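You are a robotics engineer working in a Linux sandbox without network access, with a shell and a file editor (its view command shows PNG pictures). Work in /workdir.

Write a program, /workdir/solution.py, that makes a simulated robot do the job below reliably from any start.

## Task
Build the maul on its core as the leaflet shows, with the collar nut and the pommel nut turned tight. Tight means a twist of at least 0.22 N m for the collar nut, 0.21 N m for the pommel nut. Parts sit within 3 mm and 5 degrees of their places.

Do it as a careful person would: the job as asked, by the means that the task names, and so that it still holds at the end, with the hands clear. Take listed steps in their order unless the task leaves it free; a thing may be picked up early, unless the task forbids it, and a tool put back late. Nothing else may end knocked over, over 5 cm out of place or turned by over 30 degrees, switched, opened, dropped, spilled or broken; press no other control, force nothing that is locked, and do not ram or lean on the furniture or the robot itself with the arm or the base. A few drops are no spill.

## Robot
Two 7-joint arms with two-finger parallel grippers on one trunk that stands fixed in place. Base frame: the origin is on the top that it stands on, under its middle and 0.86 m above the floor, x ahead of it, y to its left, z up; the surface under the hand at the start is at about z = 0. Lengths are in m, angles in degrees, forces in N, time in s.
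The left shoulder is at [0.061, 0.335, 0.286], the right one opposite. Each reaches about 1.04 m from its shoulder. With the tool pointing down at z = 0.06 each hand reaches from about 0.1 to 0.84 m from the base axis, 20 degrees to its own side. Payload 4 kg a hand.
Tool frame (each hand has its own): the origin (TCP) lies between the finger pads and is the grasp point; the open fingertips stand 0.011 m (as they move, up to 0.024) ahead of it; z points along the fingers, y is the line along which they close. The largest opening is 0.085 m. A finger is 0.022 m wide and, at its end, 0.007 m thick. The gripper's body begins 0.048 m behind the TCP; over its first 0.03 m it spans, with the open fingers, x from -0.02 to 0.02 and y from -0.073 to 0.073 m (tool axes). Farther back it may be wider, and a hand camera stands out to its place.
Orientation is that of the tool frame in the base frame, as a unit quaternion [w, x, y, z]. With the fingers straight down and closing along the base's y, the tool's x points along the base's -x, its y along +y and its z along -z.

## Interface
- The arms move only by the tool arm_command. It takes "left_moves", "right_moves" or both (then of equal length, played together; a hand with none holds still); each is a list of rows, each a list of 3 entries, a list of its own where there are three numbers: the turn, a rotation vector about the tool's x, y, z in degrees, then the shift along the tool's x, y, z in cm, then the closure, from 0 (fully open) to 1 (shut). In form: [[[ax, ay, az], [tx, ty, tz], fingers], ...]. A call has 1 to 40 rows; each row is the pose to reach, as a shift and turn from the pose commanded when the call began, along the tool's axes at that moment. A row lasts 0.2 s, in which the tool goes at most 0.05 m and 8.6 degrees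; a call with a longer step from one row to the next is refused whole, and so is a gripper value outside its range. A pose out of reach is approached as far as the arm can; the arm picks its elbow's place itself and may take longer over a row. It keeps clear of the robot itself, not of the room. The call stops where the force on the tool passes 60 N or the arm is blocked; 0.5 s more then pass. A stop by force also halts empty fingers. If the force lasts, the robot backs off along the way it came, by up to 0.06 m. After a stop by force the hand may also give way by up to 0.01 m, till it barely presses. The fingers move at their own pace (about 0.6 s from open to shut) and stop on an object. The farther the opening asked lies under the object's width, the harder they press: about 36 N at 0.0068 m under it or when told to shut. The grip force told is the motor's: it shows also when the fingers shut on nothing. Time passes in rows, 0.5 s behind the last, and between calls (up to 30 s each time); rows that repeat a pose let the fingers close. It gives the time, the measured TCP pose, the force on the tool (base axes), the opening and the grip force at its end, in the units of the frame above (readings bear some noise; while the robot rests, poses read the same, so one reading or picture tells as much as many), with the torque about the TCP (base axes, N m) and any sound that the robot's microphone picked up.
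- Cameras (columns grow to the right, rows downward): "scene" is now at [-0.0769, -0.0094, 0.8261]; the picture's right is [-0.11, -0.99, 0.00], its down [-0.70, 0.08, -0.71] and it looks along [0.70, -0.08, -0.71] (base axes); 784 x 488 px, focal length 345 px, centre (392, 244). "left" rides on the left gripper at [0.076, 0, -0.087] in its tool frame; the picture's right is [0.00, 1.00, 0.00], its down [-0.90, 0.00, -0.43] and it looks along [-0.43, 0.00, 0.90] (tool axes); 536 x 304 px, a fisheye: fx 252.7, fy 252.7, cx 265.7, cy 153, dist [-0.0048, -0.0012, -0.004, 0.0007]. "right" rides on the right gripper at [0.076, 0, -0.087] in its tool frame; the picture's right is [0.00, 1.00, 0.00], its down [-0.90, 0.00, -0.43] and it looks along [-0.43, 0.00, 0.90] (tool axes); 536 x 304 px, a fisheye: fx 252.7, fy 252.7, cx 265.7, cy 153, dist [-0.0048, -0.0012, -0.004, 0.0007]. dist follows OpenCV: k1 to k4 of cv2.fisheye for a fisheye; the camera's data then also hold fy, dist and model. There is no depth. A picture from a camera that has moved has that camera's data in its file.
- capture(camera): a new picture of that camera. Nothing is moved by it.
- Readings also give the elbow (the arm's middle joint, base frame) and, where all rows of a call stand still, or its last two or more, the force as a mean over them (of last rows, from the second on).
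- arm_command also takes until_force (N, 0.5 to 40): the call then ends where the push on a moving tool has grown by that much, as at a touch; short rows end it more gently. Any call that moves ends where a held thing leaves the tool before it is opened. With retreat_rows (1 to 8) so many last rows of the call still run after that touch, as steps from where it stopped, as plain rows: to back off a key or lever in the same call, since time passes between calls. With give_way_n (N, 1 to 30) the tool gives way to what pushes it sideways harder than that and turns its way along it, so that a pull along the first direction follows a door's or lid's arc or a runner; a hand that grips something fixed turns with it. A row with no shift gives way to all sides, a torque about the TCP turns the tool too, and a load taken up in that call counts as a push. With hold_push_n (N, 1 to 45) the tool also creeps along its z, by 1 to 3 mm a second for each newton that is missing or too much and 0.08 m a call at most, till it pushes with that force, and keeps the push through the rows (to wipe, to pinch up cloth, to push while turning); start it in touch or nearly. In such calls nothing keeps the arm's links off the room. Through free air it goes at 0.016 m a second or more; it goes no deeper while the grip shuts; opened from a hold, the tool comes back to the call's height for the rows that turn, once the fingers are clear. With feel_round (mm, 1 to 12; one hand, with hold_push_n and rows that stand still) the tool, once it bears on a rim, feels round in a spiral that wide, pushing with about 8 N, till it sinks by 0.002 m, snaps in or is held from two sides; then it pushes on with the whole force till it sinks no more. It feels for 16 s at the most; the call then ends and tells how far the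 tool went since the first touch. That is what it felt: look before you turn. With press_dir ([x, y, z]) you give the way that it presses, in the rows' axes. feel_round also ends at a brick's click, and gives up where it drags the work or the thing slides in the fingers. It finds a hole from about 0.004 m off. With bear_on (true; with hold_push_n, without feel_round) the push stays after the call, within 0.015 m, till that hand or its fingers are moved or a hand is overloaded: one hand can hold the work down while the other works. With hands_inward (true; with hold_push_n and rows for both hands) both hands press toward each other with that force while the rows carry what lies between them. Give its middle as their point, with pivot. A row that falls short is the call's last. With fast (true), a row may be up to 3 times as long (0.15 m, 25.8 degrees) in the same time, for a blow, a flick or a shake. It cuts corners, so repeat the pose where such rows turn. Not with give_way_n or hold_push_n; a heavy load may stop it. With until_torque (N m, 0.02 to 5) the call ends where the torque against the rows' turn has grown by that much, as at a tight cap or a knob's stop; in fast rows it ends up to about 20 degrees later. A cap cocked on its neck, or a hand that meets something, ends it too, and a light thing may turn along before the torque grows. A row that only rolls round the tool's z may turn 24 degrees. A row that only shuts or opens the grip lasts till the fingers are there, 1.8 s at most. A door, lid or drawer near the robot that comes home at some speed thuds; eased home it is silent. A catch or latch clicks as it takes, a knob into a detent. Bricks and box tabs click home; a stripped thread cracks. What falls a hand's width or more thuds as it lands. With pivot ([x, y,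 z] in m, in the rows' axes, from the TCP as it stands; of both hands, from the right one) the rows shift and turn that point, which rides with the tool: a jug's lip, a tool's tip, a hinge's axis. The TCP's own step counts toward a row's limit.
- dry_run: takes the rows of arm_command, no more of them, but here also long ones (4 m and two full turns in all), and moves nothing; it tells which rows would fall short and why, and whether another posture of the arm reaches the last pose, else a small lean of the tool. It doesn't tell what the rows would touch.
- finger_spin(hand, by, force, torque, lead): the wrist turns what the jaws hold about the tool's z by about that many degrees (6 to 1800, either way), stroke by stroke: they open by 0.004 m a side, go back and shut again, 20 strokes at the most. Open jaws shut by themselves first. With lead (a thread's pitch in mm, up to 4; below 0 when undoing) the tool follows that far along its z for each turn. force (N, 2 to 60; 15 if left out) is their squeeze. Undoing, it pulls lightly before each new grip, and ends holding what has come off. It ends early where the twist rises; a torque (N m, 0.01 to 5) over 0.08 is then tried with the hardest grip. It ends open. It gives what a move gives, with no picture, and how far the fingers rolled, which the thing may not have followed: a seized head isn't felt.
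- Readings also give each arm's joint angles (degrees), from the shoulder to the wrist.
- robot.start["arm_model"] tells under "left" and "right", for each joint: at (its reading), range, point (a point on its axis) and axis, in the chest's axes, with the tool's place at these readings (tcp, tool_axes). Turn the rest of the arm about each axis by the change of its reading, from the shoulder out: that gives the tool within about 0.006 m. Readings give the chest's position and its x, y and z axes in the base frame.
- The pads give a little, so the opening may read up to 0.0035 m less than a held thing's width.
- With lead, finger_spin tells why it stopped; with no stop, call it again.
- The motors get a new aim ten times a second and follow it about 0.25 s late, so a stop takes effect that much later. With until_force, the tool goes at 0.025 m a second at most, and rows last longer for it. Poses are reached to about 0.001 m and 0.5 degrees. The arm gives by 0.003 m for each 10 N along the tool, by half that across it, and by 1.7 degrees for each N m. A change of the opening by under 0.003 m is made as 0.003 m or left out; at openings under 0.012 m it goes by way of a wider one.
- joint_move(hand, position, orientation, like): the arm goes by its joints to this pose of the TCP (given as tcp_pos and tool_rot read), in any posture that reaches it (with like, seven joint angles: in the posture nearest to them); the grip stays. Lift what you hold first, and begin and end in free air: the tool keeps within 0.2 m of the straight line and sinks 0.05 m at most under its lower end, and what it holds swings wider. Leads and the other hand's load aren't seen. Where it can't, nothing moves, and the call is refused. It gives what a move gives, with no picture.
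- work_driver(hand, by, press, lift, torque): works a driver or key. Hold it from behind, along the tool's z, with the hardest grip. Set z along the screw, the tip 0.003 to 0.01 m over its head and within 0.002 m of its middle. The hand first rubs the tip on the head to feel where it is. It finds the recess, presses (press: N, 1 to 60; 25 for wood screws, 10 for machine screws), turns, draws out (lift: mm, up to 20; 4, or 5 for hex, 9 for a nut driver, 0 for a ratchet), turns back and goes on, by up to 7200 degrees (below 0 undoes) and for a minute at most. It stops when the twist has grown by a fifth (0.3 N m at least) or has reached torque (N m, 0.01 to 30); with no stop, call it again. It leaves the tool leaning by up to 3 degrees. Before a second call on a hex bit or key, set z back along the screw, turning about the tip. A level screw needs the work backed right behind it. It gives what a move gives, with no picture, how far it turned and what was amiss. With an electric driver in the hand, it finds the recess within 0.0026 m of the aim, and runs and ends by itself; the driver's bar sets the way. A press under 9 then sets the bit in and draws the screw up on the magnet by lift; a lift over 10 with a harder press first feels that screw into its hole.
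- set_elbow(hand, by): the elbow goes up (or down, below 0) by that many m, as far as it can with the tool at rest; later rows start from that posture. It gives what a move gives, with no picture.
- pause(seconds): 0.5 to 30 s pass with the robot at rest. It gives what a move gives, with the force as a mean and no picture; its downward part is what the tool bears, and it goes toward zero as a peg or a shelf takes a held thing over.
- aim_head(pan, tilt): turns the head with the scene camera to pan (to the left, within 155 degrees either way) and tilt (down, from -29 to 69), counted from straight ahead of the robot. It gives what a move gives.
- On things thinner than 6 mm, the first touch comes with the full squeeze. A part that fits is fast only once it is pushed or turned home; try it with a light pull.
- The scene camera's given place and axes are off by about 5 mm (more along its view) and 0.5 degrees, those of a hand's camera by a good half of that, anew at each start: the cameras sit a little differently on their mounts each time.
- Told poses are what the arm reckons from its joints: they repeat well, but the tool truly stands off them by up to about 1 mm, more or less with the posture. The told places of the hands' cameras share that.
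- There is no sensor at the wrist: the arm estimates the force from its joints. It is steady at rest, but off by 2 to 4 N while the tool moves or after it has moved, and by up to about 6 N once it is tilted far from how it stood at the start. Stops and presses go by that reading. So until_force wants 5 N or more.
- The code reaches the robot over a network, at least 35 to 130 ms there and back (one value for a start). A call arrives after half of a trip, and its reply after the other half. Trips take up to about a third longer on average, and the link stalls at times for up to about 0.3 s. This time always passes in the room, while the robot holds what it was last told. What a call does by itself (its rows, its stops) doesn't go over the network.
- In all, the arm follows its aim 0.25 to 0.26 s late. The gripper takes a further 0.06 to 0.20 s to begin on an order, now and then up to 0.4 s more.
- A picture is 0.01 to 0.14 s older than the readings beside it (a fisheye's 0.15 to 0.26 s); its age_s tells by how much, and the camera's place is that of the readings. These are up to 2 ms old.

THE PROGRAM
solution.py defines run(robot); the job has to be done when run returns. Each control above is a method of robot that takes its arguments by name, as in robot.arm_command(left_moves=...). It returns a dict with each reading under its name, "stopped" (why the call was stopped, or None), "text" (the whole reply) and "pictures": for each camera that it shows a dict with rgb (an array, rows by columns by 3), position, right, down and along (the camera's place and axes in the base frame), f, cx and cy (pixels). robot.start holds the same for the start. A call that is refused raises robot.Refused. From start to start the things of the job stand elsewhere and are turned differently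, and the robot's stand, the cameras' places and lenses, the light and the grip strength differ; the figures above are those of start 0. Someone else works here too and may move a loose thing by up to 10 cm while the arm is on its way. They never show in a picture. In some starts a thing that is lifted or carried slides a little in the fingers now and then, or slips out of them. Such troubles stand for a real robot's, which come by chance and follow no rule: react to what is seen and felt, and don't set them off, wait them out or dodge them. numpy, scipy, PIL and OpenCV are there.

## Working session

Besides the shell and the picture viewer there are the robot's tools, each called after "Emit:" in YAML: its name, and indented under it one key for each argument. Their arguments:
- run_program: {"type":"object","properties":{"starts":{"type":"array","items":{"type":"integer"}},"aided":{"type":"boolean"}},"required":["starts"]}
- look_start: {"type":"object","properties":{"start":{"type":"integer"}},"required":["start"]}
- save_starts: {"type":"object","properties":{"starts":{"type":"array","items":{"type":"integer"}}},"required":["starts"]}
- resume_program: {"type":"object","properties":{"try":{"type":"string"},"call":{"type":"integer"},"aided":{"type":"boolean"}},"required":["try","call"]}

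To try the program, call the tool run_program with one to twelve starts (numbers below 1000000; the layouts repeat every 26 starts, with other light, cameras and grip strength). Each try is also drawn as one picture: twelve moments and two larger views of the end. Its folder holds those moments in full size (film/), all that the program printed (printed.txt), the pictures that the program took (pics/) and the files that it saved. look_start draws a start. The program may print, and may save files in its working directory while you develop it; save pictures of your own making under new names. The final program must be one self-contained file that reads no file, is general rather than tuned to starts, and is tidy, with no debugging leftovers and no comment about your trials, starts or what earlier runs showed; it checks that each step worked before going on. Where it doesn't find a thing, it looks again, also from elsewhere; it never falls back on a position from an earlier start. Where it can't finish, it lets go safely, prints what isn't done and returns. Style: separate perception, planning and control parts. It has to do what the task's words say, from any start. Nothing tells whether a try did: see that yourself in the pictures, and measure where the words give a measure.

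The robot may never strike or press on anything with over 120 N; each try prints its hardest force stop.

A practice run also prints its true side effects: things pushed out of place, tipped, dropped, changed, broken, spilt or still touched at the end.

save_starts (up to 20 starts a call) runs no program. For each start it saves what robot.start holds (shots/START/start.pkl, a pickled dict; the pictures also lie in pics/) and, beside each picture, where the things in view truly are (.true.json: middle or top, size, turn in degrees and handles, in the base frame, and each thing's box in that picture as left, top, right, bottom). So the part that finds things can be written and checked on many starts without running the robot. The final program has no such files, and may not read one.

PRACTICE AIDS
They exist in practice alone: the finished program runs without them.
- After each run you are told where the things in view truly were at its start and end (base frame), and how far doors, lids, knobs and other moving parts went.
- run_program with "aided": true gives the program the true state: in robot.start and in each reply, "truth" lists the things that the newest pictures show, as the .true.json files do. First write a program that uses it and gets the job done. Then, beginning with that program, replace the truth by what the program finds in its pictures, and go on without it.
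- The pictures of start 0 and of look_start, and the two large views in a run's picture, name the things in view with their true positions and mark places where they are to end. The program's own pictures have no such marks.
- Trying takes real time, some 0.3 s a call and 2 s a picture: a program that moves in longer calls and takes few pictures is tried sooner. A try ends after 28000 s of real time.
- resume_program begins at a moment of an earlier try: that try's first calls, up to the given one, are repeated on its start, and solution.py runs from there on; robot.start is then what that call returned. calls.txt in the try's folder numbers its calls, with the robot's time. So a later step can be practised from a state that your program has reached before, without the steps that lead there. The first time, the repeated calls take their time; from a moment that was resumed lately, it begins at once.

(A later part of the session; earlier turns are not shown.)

```bash
cd /workdir; cat src/c_planning.py
```

```text
# ======================================================================================
# Planning
# ======================================================================================

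LEFT, RIGHT = 1, -1
UPPER_ARM, FOREARM, WRIST_BEHIND = 0.42, 0.314, 0.31
REACH = 0.705  # from the shoulder to the wrist
TOPPLED = 42  # the tilt from which a part counts as lying on its side
ASKEW = 0.22  # how far a part's axis may point along the fingers' closing line in a grasp across its wall
POSTURES = {"above": [0, 20, 0, 80, 0, 60, 0], "beside": [-35, 45, -25, 100, 100, -75, -40]}


def shoulder(side):
    return np.array([0.061, 0.335 * side, 0.286])


def wrist_offset(side, pose):
    return pose.to_base([0, 0, -WRIST_BEHIND]) - shoulder(side)


def in_reach(side, pose, stretch=0.0):
    return 0.3 < np.linalg.norm(wrist_offset(side, pose)) <= REACH + stretch


def wrist_angles(side, pose):
    """The hand's roll, the wrist's bend and the forearm's twist at a pose in reach, with the elbow on top."""
    offset = wrist_offset(side, pose)
    span = np.linalg.norm(offset)
    dip = math.degrees(math.acos((span ** 2 + FOREARM ** 2 - UPPER_ARM ** 2) / (2 * span * FOREARM)))
    forearm = tool_axes(bearing(offset), angle_between(unit(offset), -UP) - dip)
    return Rotation.from_matrix(pose.axes.T @ forearm).as_euler("ZYZ", degrees=True)


def at_ease(side, pose):
    """Whether a pose is in reach with the wrist off its limits, and off where it would flip."""
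    if not in_reach(side, pose):
        return False
    roll, bend, twist = wrist_angles(side, pose)
    return abs(roll) < 115 and 15 < bend < 110 and abs(twist) < 90


def pulled_in(side, pose):
    """The pose, shifted level toward the shoulder as far as the reach demands."""
    offset = wrist_offset(side, pose)
    excess = math.hypot(*offset[:2]) - math.sqrt(REACH ** 2 - offset[2] ** 2)
    return pose.shifted(-max(excess, 0) * unit(at_height(offset, 0)))


def heading_to(side, point):
    return bearing(point - shoulder(side))


def rest_pose(side, posture):
    if posture == "above":
        return Pose(np.array([0.5, 0.35 * side, 0.36]), tool_axes(0, 20))
    return Pose(np.array([0.6, 0.3 * side, 0.32]), tool_axes(-78 * side, 80))


def side_pose(side, point, ahead, pitch=90):
    """A hand that comes from its own side, with point that far ahead of the TCP."""
    return Pose.placing([0, 0, ahead], point, tool_axes(-85 * side, pitch))


def clearance(shape, poses, obstacles):
    """The least gap between a hand at these poses and the obstacles; the fingers may be near the bench."""
    centres = np.array([pose.to_base(shape.centres) for pose in poses])
    gaps = [np.where(shape.radii > 0.015, centres[..., 2] - BOARD_TOP, 1.0)]
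    return (np.min(gaps + [thing.distance(centres) for thing in obstacles], 0) - shape.radii).min()


def plan_route(side, start, goal, shape, obstacles):
    """Steps to the goal: straight if that is clear, else over or round what is in the way."""
    ways = [[start, goal]]
    for z, aside in itertools.product((0.12, 0.31), (0, 0.12)):
        out, back = (pulled_in(side, pose.shifted([0, aside * side, max(z - pose.place[2], 0)]))
                     for pose in (start, goal))
        ways += [[start, out, goal], [start, back, goal], [start, out, back, goal]]
    enough = min(0.018, clearance(shape, [start, goal], obstacles)) - 0.002

    def steps(way, shift):
        return [step for a, b in zip(way, way[1:]) for step in a.steps_to(b, shift)]

    def worth(way):
        fine = steps(way, 0.015)
        return min(clearance(shape, fine, obstacles), enough), -len(fine)

    return steps(max(ways, key=worth), 0.04)


def plan_survey(side, round_number):
    """High viewpoints over a hand's half of the bench, other ones in each round."""
    dx, dy = [(0, 0), (0.03, -0.08), (-0.05, 0.08)][round_number % 3]
    return [pulled_in(side, Pose(np.array([x + dx, (y + dy) * side - 0.03, 0.3]), tool_axes(0, 25)))
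            for x, y in ((0.56, 0.35), (0.67, 0.22), (0.55, 0.1))]


def plan_close_views(side, point, obstacles):
    """Two low viewpoints that see a point on the bench from directions far apart."""
    found, shape = [], hand_shape(WIDE)
    for turn, pitch, off_middle, across in itertools.product((0, -30, 30, -60, 60), (-5, 10, 25, 40), (8, 20),
                                                             (-0.1, -0.05, 0, 0.05, 0.1)):
        heading, back = heading_to(side, point) + turn, 0.18 * math.tan(math.radians(pitch + off_middle - 25))
        eye = at_height(point, 0.195) + about_up(heading) @ [-back, across, 0]
        pose = Pose.placing([0.076, 0, -0.087], eye, tool_axes(heading, pitch))
        if at_ease(side, pose) and clearance(shape, [pose], obstacles) > 0.015:
            sight = np.linspace(point, eye, 12)[3:]
            hidden = min(thing.distance(sight).min() for thing in obstacles) < 0.008
            found.append((eye, pose, (abs(turn) + abs(pitch - 25)) / 1500 + abs(back) / 5 + hidden / 5))
    pairs = [(min(level_distance(a[0], b[0]), 0.2) - a[2] - b[2], a[1], b[1])
             for a, b in itertools.combinations(found, 2)]
    return list(max(pairs, key=lambda pair: pair[0])[1:]) if pairs else []


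def support_height(part, points):
    """The height of what lies under points near a part; a tilted part leans on a board's edge."""
    tilt = math.acos(min(part.axis[2], 1))
    if tilt < math.radians(9):
        return np.full(len(points), BOARD_TOP if part.foot[2] > 0.003 else 0.0)
    edge = (BOARD_TOP - part.kind.radius * math.sin(tilt)) / math.tan(tilt)
    return np.where((part.foot - points) @ unit(at_height(part.axis, 0)) > edge - 0.002, BOARD_TOP, 0.0)


def held_pitch(held):
    """The hand's pitch at which the part that it holds stands upright."""
    return math.degrees(math.atan2(held.axis[0], -held.axis[2]))


def upright_pose(held, foot, heading):
    """The hand's pose in which the part that it holds stands upright on foot."""
    axes = tool_axes(heading, held_pitch(held))
    return Pose.placing(held.foot, foot, leaning(axes @ held.axis).T @ axes)


def mounting_heading(side, held, core, stretch=0.0):
    """The heading, as near to facing the other hand as the reach allows, to put a part on the rod, or None."""
    if abs(held.axis[1]) > ASKEW or not -10 < held_pitch(held) < 58:
        return None
    return next((-side * heading for heading in range(70, 25, -5)
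                 if in_reach(side, upright_pose(held, core.at(ROD_TIP + 0.015), -side * heading), stretch)), None)


def plan_tip_views(side, held, core, heading):
    """Two viewpoints just behind the rod's tip, turned as for mounting but so that the part doesn't hide the rod."""
    pitch, radius = min(held_pitch(held), 25), held.kind.radius
    above = core.at(ROD_TIP + 0.015 + radius * math.sin(math.radians(held_pitch(held) - pitch)))
    feet = [above + about_up(heading) @ [-radius - 0.016, across * side, 0] for across in (0.02, -0.02)]
    return [Pose.placing(held.foot, foot, tool_axes(heading, pitch)) for foot in feet]


def cheapest(options):
    """The plan of least cost among pairs of cost and plan, or None."""
    return min(options, key=lambda option: option[0])[1] if options else None


class Grasp(NamedTuple):
    pose: Pose
    opening: float
    way_out: np.ndarray


def plan_grasp(side, part, core, obstacles, shunned=()):
    """A grasp across the part's wall, from which it can go onto the rod, or None."""
    kind, options = part.kind, []
    opening = kind.width + 0.014
    shape = hand_shape(opening)
    corners = np.array([(x, sign * (width / 2 + out), fingertip(width)) for x in (-PAD_HALF, PAD_HALF)
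                        for sign in (-1, 1) for out in (0, PAD_THICKNESS) for width in (opening, kind.width)])
    for turn, pitch in itertools.product(range(-100, 101, 10), range(0, 51, 5)):
        heading = turn - 20 * side
        pad_end = [-0.006 * min(pitch / 25, 1), 0, fingertip(kind.width)]
        pose = Pose.placing(pad_end, part.foot, leaning(part.axis) @ tool_axes(heading, pitch))
        tips = pose.to_base(corners)
        raised = max((support_height(part, tips) - tips[:, 2]).max() / part.axis[2] + min(kind.wall / 8, 0.002), 0)
        pose = pose.shifted(part.axis * raised)
        poses = [pose.shifted(part.axis * out) for out in (0, 0.015, 0.03, kind.height + 0.025)]
        if not all(in_reach(side, p) for p in poses) or mounting_heading(side, part.to_local(pose), core) is None:
            continue
        gap, overlap = clearance(shape, poses, obstacles), kind.wall - raised
        if gap > 0 and overlap > 0.001:
            cost = (abs(pitch - 13) / 20 + abs(heading - heading_to(side, part.place)) / 150
                    + 300 * max(0.007 - gap, 0) + 0.012 / overlap + 3 * (not at_ease(side, pose))
                    + sum(np.linalg.norm(pose.turn_to(other)) < 25 for other in shunned))
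            options.append((cost, Grasp(pose, opening, part.axis)))
    return cheapest(options)


def plan_rescue(side, part, obstacles, shunned=()):
    """Any grasp that lifts a part which lies toppled or in an awkward place, askew if need be; or None."""
    kind, options = part.kind, []
    middle = part.foot + part.axis * kind.wall / 2
    skin = Pose(part.place - middle, leaning(part.axis)).to_base(kind.skin)
    for turn, pitch in itertools.product(range(0, 360, 10), range(-40, 61, 5)):
        axes = tool_axes(bearing(part.axis) + turn, pitch)
        pose = Pose.placing([0, 0, fingertip(kind.width) - 0.006], middle, axes)
        poses = [pose.shifted(UP * out) for out in (0, 0.015, 0.03, 0.05)]
        if not all(at_ease(side, p) for p in poses):
            continue
        opening, skew = 2 * abs(skin @ axes[:, 1]).max() + 0.011, abs(axes[:, 1] @ part.axis)
        gap = clearance(hand_shape(opening), poses, obstacles)
        if gap > 0:
            unhandy = 200 + abs(pitch - 15) if skew > ASKEW else abs(held_pitch(part.to_local(pose)) - 15) + 100 * skew
            cost = (unhandy / 20 + 500 * max(0.005 - gap, 0)
                    + sum(np.linalg.norm(pose.turn_to(other)) < 15 for other in shunned))
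            options.append((cost, Grasp(pose, opening, UP)))
    return cheapest(options)


def plan_set_down(side, start, held, core, obstacles):
    """A pose that leaves a held part on a free spot beside the core: upright, else on its side; or None."""
    spots = [core.at(0) + [x, y * side, 0] for x in (-0.07, 0, 0.07) for y in np.arange(0.13, 0.45, 0.06)]
    spots.sort(key=lambda spot: level_distance(spot, start.place) / 10
               - min([0.06] + [thing.distance(spot + UP * 0.015) for thing in obstacles]))
    shape, roll, options = hand_shape(held.kind.width + 0.014), wrist_angles(side, start)[0], []
    for spot, heading, pitch in itertools.product(spots[:6], range(0, 360, 15), range(-40, 61, 5)):
        axes = tool_axes(heading, pitch)
        part = Body(held.kind, spot, axes @ held.axis)
        pose = Pose.placing(held.place, spot + UP * (BOARD_TOP - part.lowest), axes)
        if ((part.tilt < 32 or 80 < part.tilt < 112) and at_ease(side, pose)
                and abs(wrist_angles(side, pose)[0] - roll) < 150
                and clearance(shape, [pose, pose.shifted(UP * 0.05)], obstacles) > 0.006):
            facing_away = part.axis @ unit(at_height(spot - shoulder(side), 0))
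            unhandy = 150 * abs(facing_away + 0.3) if part.tilt > TOPPLED else 0
            options.append((part.tilt + unhandy + np.linalg.norm(start.turn_to(pose)) / 20, pose))
    return cheapest(options)


def orbit(pose, centre, angle):
    """The pose, turned about the upright line through centre."""
    return Pose(centre + about_up(angle) @ (pose.place - centre), about_up(angle) @ pose.axes)


def arc(pose, centre, first, last):
    """Steps of an orbit from one angle to another."""
    return [orbit(pose, centre, angle) for angle in np.linspace(first, last, math.ceil(abs(last - first) / 8) + 1)]


def helix(pose, radii, heights, turns=5):
    """Steps round the upright through a pose; radii and heights each give the first and the last."""
    return [pose.shifted(about_up(60 * n) @ [radius, 0, z])
            for n, (radius, z) in enumerate(np.linspace(*zip(radii, heights), 6 * turns))]


def plan_sweep(side, pose, centre, shape, obstacles):
    """How far a hand can orbit from this pose: (clockwise as a negative angle, anticlockwise)."""
    def free(angle):
        turned = orbit(pose, centre, angle)
        return abs(angle) <= 70 and in_reach(side, turned) and clearance(shape, [turned], obstacles) > 0.012

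    return [max(itertools.takewhile(free, itertools.count(step, step)), key=abs, default=0) for step in (-2, 2)]
```

```bash
cd /workdir; cat src/b_perception.py
```

```text
# ======================================================================================
# Perception
# ======================================================================================

CELL = 0.0015
BENCH = np.stack(np.meshgrid(np.arange(0.33, 0.96, CELL), np.arange(-0.62, 0.58, CELL), indexing="ij"), -1)
COARSE_TO_FINE = (3, 3, 2, 2, 1, 1, 1, 0, 0, 0, 0, 0)
CHANCE = 0.25  # the share of an outline that clutter alone may match
SURE = 0.33  # the share that tells a thing is there
CLEAR = 0.42  # the share that tells just where it is
ANY_WAY = [-UP] + [-tool_axes(heading, tilt)[:, 2] for heading in range(0, 360, 30) for tilt in (45, 90, 135)]


def sample(image, pixels):
    pixels = np.asarray(pixels, np.float32)
    found = cv2.remap(image, pixels.reshape(-1, pixels.shape[-2], 2), None, cv2.INTER_LINEAR)
    return found.reshape(pixels.shape[:-1] + image.shape[2:])


def chroma(rgb):
    """Red over green, green over blue and green itself, as logarithms."""
    red, green, blue = np.moveaxis(np.log(np.asarray(rgb, float) + 4), -1, 0)
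    return np.stack([red - green, green - blue, green], -1)


def edge_field(rgb, clear):
    """Edges as vectors at twice their normal's angle: about 1 long on any distinct edge, 0 off it."""
    lab = cv2.cvtColor(rgb.astype(np.float32) / 255, cv2.COLOR_RGB2Lab)
    lab = cv2.GaussianBlur(lab * np.float32([1, 1.5, 1.5]), (0, 0), 0.8)
    field = (((cv2.Scharr(lab, -1, 1, 0) + 1j * cv2.Scharr(lab, -1, 0, 1)) / 32) ** 2).sum(-1)
    field *= clear / (cv2.dilate(abs(field), np.ones((3, 3))) + 9 * np.median(abs(field[clear > 0])) + 1e-6)
    return np.dstack([field.real, field.imag])


class View:
    """A picture of a fisheye hand camera, with the camera's pose."""

    def __init__(self, picture, shift=0.0):
        self.rgb = np.asarray(picture["rgb"])
        axes = Rotation.from_matrix(np.column_stack([picture[k] for k in ("right", "down", "along")]))
        self.pose = Pose(np.array(picture["position"], float) + shift, axes.as_matrix())
        self.focal = np.array([picture["f"], picture["fy"]])
        self.centre = np.array([picture["cx"], picture["cy"]])
        self.bend = np.r_[1, picture["dist"]][::-1]
        self.clear = np.ones(self.rgb.shape[:2], np.float32)
        self._edges = {}
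        self._bench = None

    @property
    def eye(self):
        return self.pose.place

    def project(self, points):
        local = self.pose.to_local(points)
        across = np.maximum(np.hypot(local[..., 0], local[..., 1]), 1e-12)
        angle = np.arctan2(across, local[..., 2])
        scale = angle * np.polyval(self.bend, angle ** 2) / across
        return local[..., :2] * scale[..., None] * self.focal + self.centre

    def moved(self, pose):
        """The same picture as if taken from another pose."""
        view = object.__new__(View)
        view.__dict__.update(self.__dict__, pose=pose)
        return view

    def seen_from(self, frame):
        return self.moved(Pose(frame.to_local(self.eye), frame.axes.T @ self.pose.axes))

    def hide(self, points):
        """Leaves out of all matching what the hull of these points covers."""
        cv2.fillConvexPoly(self.clear, cv2.convexHull(np.int32(np.round(self.project(points)))), 0)
        self._edges.clear()

    def hide_balls(self, balls):
        for centre, radius in zip(*balls):
            if unit(self.pose.to_local(centre))[2] > 0.3:
                self.hide(centre + circle(radius) @ leaning(unit(self.eye - centre)).T)

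    def shows(self, point, radius=0.015):
        return sample(self.clear, self.project(point + circle(radius))).min() > 0.99

    def edges(self, blur):
        if blur not in self._edges:
            self._edges[blur] = (cv2.GaussianBlur(self.edges(0), (0, 0), blur) * math.hypot(1, blur) if blur
                                 else edge_field(self.rgb, self.clear))
        return self._edges[blur]

    def from_above(self, z):
        """The picture laid out over the bench at height z, and where that is valid."""
        pixels = self.project(np.dstack([BENCH, np.full(BENCH.shape[:2], z)]))
        return sample(self.rgb, pixels), sample(self.clear, pixels) > 0.99

    def colour(self, rgb):
        """Chroma relative to the wooden bench, which takes out exposure and colour cast."""
        if self._bench is None:
            plan, valid = self.from_above(0.0)
            shades = chroma(plan[valid & (abs(BENCH - [0.66, 0]) < [0.21, 0.53]).all(-1)])
            self._bench = np.median(shades[shades[:, 2] >= np.percentile(shades[:, 2], 60)], 0)
        return chroma(rgb) - self._bench


def along_loop(loop, eye):
    """Points and tangents along a closed line, about three pixels apart."""
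    loop = np.vstack([loop, loop[:1]])
    run = np.r_[0, np.cumsum(np.linalg.norm(np.diff(unit(loop - eye), axis=0), axis=1))]
    at = np.interp(np.linspace(0, run[-1], int(run[-1] / 0.012) + 4, endpoint=False), run, np.arange(len(run)))
    step = np.diff(loop, axis=0)[at.astype(int)]
    return loop[at.astype(int)] + step * (at % 1)[:, None], unit(step)


def outline(body, eye):
    """Points and tangents of the edges that a body shows: its silhouette, and rim and bore of a face."""
    kind, frame = body.kind, Pose(body.place, leaning(body.axis))
    eye = frame.to_local(eye)
    seen = (eye - kind.skin) @ leaning(unit(eye))
    hull = cv2.convexHull(np.float32(1000 * seen[:, :2] / seen[:, 2:]), returnPoints=False).ravel()
    points, tangents = along_loop(kind.skin[hull], eye)
    for rims in kind.faces:
        radius, _, z = rims[0][0]
        if unit(eye - UP * z)[2] * np.sign(z) > 0.2:
            on_face = eye + (points - eye) * (z - eye[2]) / (points[:, 2:] - eye[2])
            apart = np.hypot(on_face[:, 0], on_face[:, 1]) > radius + 0.01 * np.linalg.norm(eye)
            curves = [(points[apart], tangents[apart])] + [along_loop(rim, eye) for rim in rims]
            points, tangents = (np.vstack(part) for part in zip(*curves))
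    return frame.to_base(points), tangents @ frame.axes.T


def match(edges, views, place, axis, changes, blur):
    """How many outline points lie on picture edges after each small change, and how many are in sight.

    A change is a shift along x, y, z and a turn about them.
    """
    matched, in_sight = 0.0, 0.0
    for view in views:
        points, tangents = edges(place, axis, view.eye)
        ways = ([tangents] + [np.broadcast_to(way, points.shape) for way in np.eye(3)]
                + [np.cross(way, points - place) for way in np.eye(3)])
        pixels = view.project(points)
        slopes = (view.project(points + 1e-5 * np.array(ways)) - pixels) / 1e-5
        twice = 2 * np.arctan2(slopes[0, :, 0], -slopes[0, :, 1])
        found = sample(view.edges(blur), pixels + np.tensordot(changes, slopes[1:], 1))
        matched = matched + found.reshape(len(changes), -1) @ np.column_stack([np.cos(twice), np.sin(twice)]).ravel()
        in_sight += sample(view.clear, pixels).sum()
    return matched, in_sight


class Fit(NamedTuple):
    place: np.ndarray
    axis: np.ndarray
    share: float  # of the outline that lies on picture edges
    evidence: float  # outline points matched beyond chance


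def by_evidence(found):
    return found.evidence


def fit(edges, views, place, axis, shift, tilt, blurs=COARSE_TO_FINE):
    """Lays an outline onto the pictures' edges by a narrowing search round a guess.

    edges(place, axis, eye) gives the outline; shift and tilt tell how uncertain the guess is.
    """
    def changed(change):
        return place + change[:3], Rotation.from_rotvec(change[3:]).apply(axis)

    random = np.random.default_rng(0)
    spread = block_diag(np.eye(3) * shift, math.radians(tilt) * leaning(axis).T[:2])
    mean, cloud = np.zeros(5), np.eye(5)
    for blur in blurs:
        steps = random.standard_normal((150, 5)) @ np.linalg.cholesky(cloud).T
        steps = np.vstack([steps, -steps])
        matched, _ = match(edges, views, *changed(mean @ spread), steps @ spread, blur)
        best = steps[np.argsort(0.5 * ((mean + steps) ** 2).sum(1) - matched)[:24]]
        mean, cloud = mean + best.mean(0), 0.15 * cloud + 0.85 * best.T @ best / len(best)
    found = changed(mean @ spread)
    matched, in_sight = match(edges, views, *found, np.zeros((1, 6)), 0)
    return Fit(*found, matched[0] / max(in_sight, 15), matched[0] - CHANCE * in_sight)


def fit_body(body, views, shift, tilt=0, blurs=COARSE_TO_FINE):
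    return fit(lambda place, axis, eye: outline(Body(body.kind, place, axis), eye),
               views, body.place, body.axis, shift, tilt, blurs)


def fit_fallen(body, views):
    """Fits a body that may lie any way up."""
    rough = []
    for axis in [UP] + ANY_WAY:
        guess = Body(body.kind, body.place, axis)
        guess.place = guess.place + UP * (BOARD_TOP / 2 - guess.lowest)
        rough.append(fit_body(guess, views, 0.005, 12, blurs=(3, 2, 2, 1, 1)))
    return max((fit_body(Body(body.kind, found.place, found.axis), views, 0.002, 10)
                for found in sorted(rough, key=by_evidence)[-5:]), key=by_evidence)


def fit_upright(bodies, views, shift):
    """Fits upright bodies as one; the fit's place is how far they are off."""
    def edges(offset, _, eye):
        curves = [outline(Body(body.kind, body.place + offset, UP), eye) for body in bodies]
        return [np.vstack(part) for part in zip(*curves)]

    return fit(edges, views, np.zeros(3), UP, shift, 0)


def mount_error(views):
    """How far a camera sits off its told place, from views in the tool frame of its open fingers."""
    ends = np.vstack([PAD_EDGES, PAD_EDGES * [1, -1, 1]])
    points = np.linspace(ends[:, 0], ends[:, 1], 10).reshape(-1, 3)
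    tangents = np.tile(unit(ends[:, 1] - ends[:, 0]), (10, 1))
    found = fit(lambda place, *_: (place + points, tangents), views, np.zeros(3), UP, 0.004, 0,
                (5, 5) + COARSE_TO_FINE)
    return -found.place


def round_spots(views, z, radii):
    """Places at height z where a circle of one of these radii shows, the clearest first."""
    row, column = np.mgrid[-24:25, -24:25]
    kernels = []
    for radius in [0.0056, *radii]:
        band = np.exp(-0.5 * (np.hypot(row, column) - radius / CELL) ** 2)
        kernels.append(band * np.exp(2j * np.arctan2(row, column)) / band.sum())
    peaks = []
    for view in views:
        plan, valid = view.from_above(z)
        field = edge_field(plan, valid & (np.linalg.norm(BENCH - view.eye[:2], axis=-1) < 0.9 * (view.eye[2] - z)))
        bore, *rims = [cv2.filter2D(field[..., 0], -1, k.real) + cv2.filter2D(field[..., 1], -1, k.imag)
                       for k in kernels]
        roundness = np.max(rims, 0) + 0.5 * np.maximum(bore, 0)
        peak = (roundness == ndimage.maximum_filter(roundness, 15)) & (roundness > 0.28)
        peaks += zip(roundness[peak], BENCH[peak])
    spots = []
    for _, spot in sorted(peaks, key=lambda peak: -peak[0]):
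        if all(level_distance(spot, other) > 0.01 for other in spots):
            spots.append(at_height(spot, z))
    return spots


def colour_misfit(body, views):
    """By how many spreads the colour of the body's upper side is off its kind's."""
    if abs(body.axis[2]) > 0.5:
        points = body.place + circle(0.01, math.copysign(body.kind.height / 2, body.axis[2])) @ leaning(body.axis).T
    else:
        points = body.place + circle(0.003, body.kind.radius - 0.002)
    shades = [np.median(view.colour(sample(view.rgb, view.project(points))), 0) for view in views]
    return np.mean([min(6, *(np.linalg.norm((shade - mean) / spread) for mean, spread in body.kind.colours))
                    for shade in shades])


class Sighting:
    """Something loose near a spot: how it lies, and how well it fits, if taken for each kind."""

    def __init__(self, spot, kinds, views, fallen=None):
        self.bodies, self.merits, fits = {}, {}, {}
        for kind in dict.fromkeys(kinds if views else ()):
            guess = Body.standing(kind, spot, BOARD_TOP - 0.0015)
            if kind is fallen or colour_misfit(guess, views) < 5.5:
                found = fit_body(guess, views, 0.003, 12)
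                if kind is fallen:
                    turned = fit_fallen(guess, views)
                    if turned.share * turned.evidence > 1.2 * found.share * found.evidence:
                        found = turned
                if found.share > CHANCE:
                    axis = -found.axis if kind.reversible and found.axis[2] < 0 else found.axis
                    fits[kind], self.bodies[kind] = found, Body(kind, found.place, axis)
        for kind, found in fits.items():
            best = max(fits.values(), key=by_evidence)
            self.merits[kind] = (best.share * found.evidence / best.evidence
                                 - 0.02 * colour_misfit(self.bodies[kind], views) ** 2)
        self.merit = max(self.merits.values(), default=0.0)

    @property
    def body(self):
        return self.bodies[max(self.merits, key=self.merits.get)]


def find_loose(views, kinds, is_free, fallen=None):
    """Sightings of parts of these kinds at the spots that is_free allows; the fallen kind may lie any way up."""
    spots = filter(is_free, round_spots(views, 0.02, (0.014, 0.016, 0.018, 0.025, 0.027, 0.029)))
    sightings = [Sighting(spot, kinds, [v for v in views if unit(v.eye - spot)[2] > 0.7 and v.shows(spot)], fallen)
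                 for spot in spots]
    kept = []
    for new in sorted(sightings, key=lambda sighting: -sighting.merit):
        if new.merit > CHANCE and all(old.body.distance(new.body.place) > 0.008 for old in kept):
            kept.append(new)
    return kept


def likeliest(kind, sightings, missing):
    """The clearest sighting that goes to this kind when all missing parts are shared out, or None."""
    merits = np.array([[max(s.merits.get(k, 0), 0) for s in sightings] for k in missing])
    pairs = [(merits[row, column], column) for row, column in zip(*linear_sum_assignment(-merits))
             if missing[row] is kind and merits[row, column] > max(0.2, 0.7 * sightings[column].merit)]
    return sightings[max(pairs)[1]] if pairs else None


def find_held(expected, views, side_view=None):
    """How a part lies between the fingers, from views of their own camera, or None.

    The grasp tells tilt and distance better than those views do; it takes a clear contradiction by
    the side view to change them.
    """
    camera = views[-1].pose
    sight = Pose(camera.place, camera.axes @ leaning(unit(camera.to_local(expected.place))))
    views, expected = [view.moved(camera).seen_from(sight) for view in views], expected.to_local(sight)

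    def turned(angle):
        axis = Rotation.from_euler("x", angle, degrees=True).apply(expected.axis)
        own = fit_body(Body(expected.kind, expected.place, axis), views, (0.001, 0.003, 0))
        body = Body(expected.kind, own.place, axis).to_base(sight)
        if own.share < SURE or not side_view:
            return 0.0, body if own.share >= SURE else None
        seen = fit_body(body, [side_view], (0.001, 0, 0.002))
        rise = seen.place[2] - body.place[2]
        if seen.share > CLEAR and abs(rise) > 0.0025:
            body.place = body.place + sight.axes[:, 2] * rise / sight.axes[2, 2]
        return seen.share, body

    share, body = turned(0)
    if side_view and share < SURE:
        better, other = max(map(turned, (-32, -24, -16, -8, 8, 16, 24, 32)), key=lambda pair: pair[0])
        if better > max(share + 0.1, SURE):
            return other
    return body


def find_on_rod(kind, core, view, expected):
    """How far a part of this kind stands above the stack, or None; the gap expected needs less proof."""
    def fit_at(gap):
        return fit_body(Body.standing(kind, core.place, core.top + gap), [view], (0.0007, 0.0012, 0.001),
                        blurs=(1, 1, 0, 0))

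    fits = [found for found in map(fit_at, np.arange(0, ROD_TIP - core.top - 0.004, 0.004))
            if found.share > SURE and found.evidence > 9]
    found = max(fits + [fit_at(expected)], key=by_evidence)
    needed = 0.44 if kind is HEAD_WASHER else 0.22  # the ring under that washer matches much of its outline
    return found.place[2] - kind.height / 2 - core.top if found.share > needed else None


def landmarks(core, place):
    """What tells the core from afar: its uppermost wide disc and its rod."""
    *stacked, rod = core.bodies(place)
    return [[body for body in stacked if body.kind.radius > 0.025][-1], rod]


def find_core(views, core):
    """Where the core stands, or None."""
    disc = landmarks(core, np.zeros(3))[0]
    spots = round_spots(views, disc.place[2] + disc.kind.height / 2, (disc.kind.radius,))
    if core.place is not None:
        spots.append(core.place)
    fits = [(fit_upright(landmarks(core, spot), views, (0.003, 0.003, 0.001)), spot) for spot in spots]
    fits = [(found.evidence, spot + found.place) for found, spot in fits if found.share > CHANCE + 0.05]
    return max(fits, key=lambda pair: pair[0])[1] if fits else None


class Leaflet(NamedTuple):
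    """The sheet that leans toward the robot: x points ahead from the middle of its foot, y along it."""
    foot: Pose
    half_width: float

    def covers(self, point):
        x, y, _ = self.foot.to_local(point)
        return x < 0 and abs(y) < self.half_width - x

    def distance(self, points):
        local, slope = self.foot.to_local(points), np.array([-math.sin(SHEET_LEAN), 0, math.cos(SHEET_LEAN)])
        nearest = np.clip(local @ slope, 0, SHEET_LENGTH)[..., None] * slope
        nearest[..., 1] = np.clip(local[..., 1], -self.half_width, self.half_width)
        return np.linalg.norm(local - nearest, axis=-1)


def find_leaflet(views):
    """The leaflet, from the straight far border of its grey paper, or None."""
    paper = np.zeros(BENCH.shape[:2], bool)
    for view in views:
        plan, valid = view.from_above(0.0)
        grey = (abs(view.colour(cv2.medianBlur(plan, 7)) - [-0.13, -0.24, 0.0]) < [0.07, 0.1, 0.35]).all(-1)
        paper |= ndimage.binary_opening(grey & valid, np.ones((9, 31)))
    paper &= (abs(BENCH) < [0.62, 0.48]).all(-1)
    points = BENCH[ndimage.binary_propagation(paper & (BENCH[..., 0] < 0.38), mask=paper)]
    if len(points) < 1000:
        return None
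    borders = []
    for axes in map(about_up, range(-35, 36)):
        local = points @ axes[:2, :2]
        far = np.percentile(local[:, 0], 99.5)
        borders.append((local[local[:, 0] > far - 0.012, 1], far, axes))
    along, far, axes = max(borders, key=lambda border: len(border[0]))
    middle, half = (along.max() + along.min()) / 2, (along.max() - along.min()) / 2
    return Leaflet(Pose(axes @ [far, middle, 0], axes), max(half, SHEET_WIDTH - half))
```

```bash
cd /workdir; cat src/d_control.py
```

```text
# ======================================================================================
# Control
# ======================================================================================

GIVE = 1.7  # degrees for each N m
TOUCH = 6.5  # N


class Setback(Exception):
    """A step didn't work."""


class Slip(Setback):
    """A held part has left the fingers."""


class Blocked(Setback):
    """A hand has met something in a free move."""


class Link:
    """The robot, with its newest readings."""

    def __init__(self, robot):
        self.robot, self.readings = robot, dict(robot.start)

    def call(self, control, **arguments):
        try:
            reply = getattr(self.robot, control)(**arguments)
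        except self.robot.Refused as refusal:
            raise Setback(f"{control} was refused: {refusal}") from refusal
        self.readings.update(reply)
        return reply


class Hand:
    """An arm with its gripper and camera."""

    def __init__(self, link, side):
        self.link, self.side = link, side
        self.name = "left" if side == LEFT else "right"
        self.aim, self.opening = self.pose, WIDE  # as last commanded
        self.posture = None
        self.held = None  # the part between the fingers, in the tool frame
        self.grip = 0.0  # the width at which the fingers last stopped
        self.mount_error = np.zeros(3)

    def reading(self, what):
        return np.array(self.link.readings[f"{self.name}_{what}"], float)

    @property
    def pose(self):
        return Pose(self.reading("tcp_pos"), Rotation.from_quat(np.roll(self.reading("tool_rot"), -1)).as_matrix())

    @property
    def width(self):
        return float(self.reading("grip_width"))

    def shape(self, fingers_only=False):
        """The hand and what it holds, in the tool frame."""
        centres, radii = hand_shape(self.width, fingers_only)
        if self.held:
            radius = max(self.held.kind.height / 2, 0.005)
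            rim = self.held.place + circle(self.held.kind.radius - radius)[::5] @ leaning(-self.held.axis).T
            centres, radii = np.vstack([centres, rim]), np.r_[radii, [radius] * len(rim)]
        return Balls(centres, radii)

    def follow(self, steps, loaded=False, **stops):
        """Goes through the poses and tells whether one of the stops ended the move.

        Rows count from the measured pose, which takes out the arm's error. A hand that is loaded
        is bent away from its aim, so its rows count from that aim.
        """
        closure = float(np.clip(1 - self.opening / WIDE, 0, 1))
        origin = self.aim if loaded else self.pose
        for first in range(0, len(steps), 40):
            chunk = steps[first:first + 40]
            rows = [[origin.turn_to(step).tolist(), (100 * origin.to_local(step.place)).tolist(), closure]
                    for step in chunk]
            stopped = self.link.call("arm_command", **{f"{self.name}_moves": rows}, **stops)["stopped"]
            origin = self.aim = self.pose if stopped else chunk[-1]
            if self.held and self.width < 0.75 * self.grip:
                self.held = None
                raise Slip("it slipped out of the fingers")
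            if stopped and not stops:
                raise Blocked(stopped)
            if stopped:
                return True
        return False

    def move(self, pose, step=0.04, loaded=False):
        self.follow((self.aim if loaded else self.pose).steps_to(pose, step), loaded)

    def settle(self, pose):
        """Goes to a pose and takes out what error remains."""
        self.move(pose)
        if np.linalg.norm(self.pose.place - pose.place) > 0.0006:
            self.move(pose)

    def feel(self, pose, step=0.0015, force=TOUCH):
        """Creeps toward a pose and tells whether it touched something on the way."""
        return self.follow(self.pose.steps_to(pose, step), until_force=force)

    def sound(self, pose, depth):
        """Feels straight down through a pose, by depth at most, and tells how far under it the hand got."""
        self.settle(pose.shifted(UP * 0.004))
        self.follow([pose.shifted(-UP * down) for down in np.arange(-0.003, depth + MM / 2, MM)], until_force=TOUCH)
        return pose.place[2] - self.pose.place[2]

    def wriggle_down(self, pose, radius):
        """Sinks through a pose in shrinking circles, up to a touch."""
        self.follow(helix(pose, (radius, 0), (0.001, -0.004)), until_force=TOUCH)

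    def open(self, opening=WIDE):
        self.held, self.opening = None, opening
        self.follow([self.aim], loaded=True)

    def shut_on(self, kind):
        """Shuts the fingers and tells whether they stopped at that kind's width."""
        self.opening = 0.0
        self.follow([self.aim], loaded=True)
        self.grip = self.width
        return -0.005 < self.grip - kind.width < 0.002

    def angle_from(self, pose):
        """How far the hand is turned about the upright from a pose, anticlockwise."""
        return (pose.axes @ pose.turn_to(self.pose))[2]

    def twist_since(self, unloaded):
        """The clockwise twist that the hand bears, by how far it has given way."""
        return -self.angle_from(unloaded) / GIVE

    def swing_to(self, posture, shift):
        """Goes by the joints to near a posture's rest pose, and tells whether it got there."""
        goal = rest_pose(self.side, posture).shifted(shift)
        try:
            self.link.call("joint_move", hand=self.name, position=goal.place.tolist(), like=POSTURES[posture],
                           orientation=np.roll(Rotation.from_matrix(goal.axes).as_quat(), 1).tolist())
        except Setback:
            return False
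        self.aim = self.pose
        return np.linalg.norm(self.pose.place - goal.place) < 0.02

    def take_posture(self, posture):
        """Changes between working from above and from beside, in free air over the hand's own side."""
        for shift in ([0, 0, 0], [0, 0, 0], [0, 0, 0.06], [0, 0.06 * self.side, 0.06], [-0.05, 0, 0.12]):
            if self.swing_to(posture, shift):
                self.posture = posture
                return
            self.swing_to(self.posture or "beside", shift)
        raise Setback(f"the {self.name} arm can't change its posture")

    def is_in(self, posture):
        """Whether the arm has taken this posture and its wrist hasn't flipped since."""
        return self.posture == posture and self.reading("joint angles")[5] * POSTURES[posture][5] > 0

    def raise_elbow(self):
        """Brings back an elbow that has strayed to a side or toward the bench."""
        aside = self.posture == "above" and abs(self.reading("joint angles")[2]) > 20
        if aside and at_ease(self.side, self.pose) or self.reading("elbow")[2] < 0.36:
            self.link.call("set_elbow", hand=self.name, by=0.1)

    def picture(self):
        self.link.call("pause", seconds=0.5)
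        return self.link.call("capture", camera=self.name)["pictures"][self.name]
```

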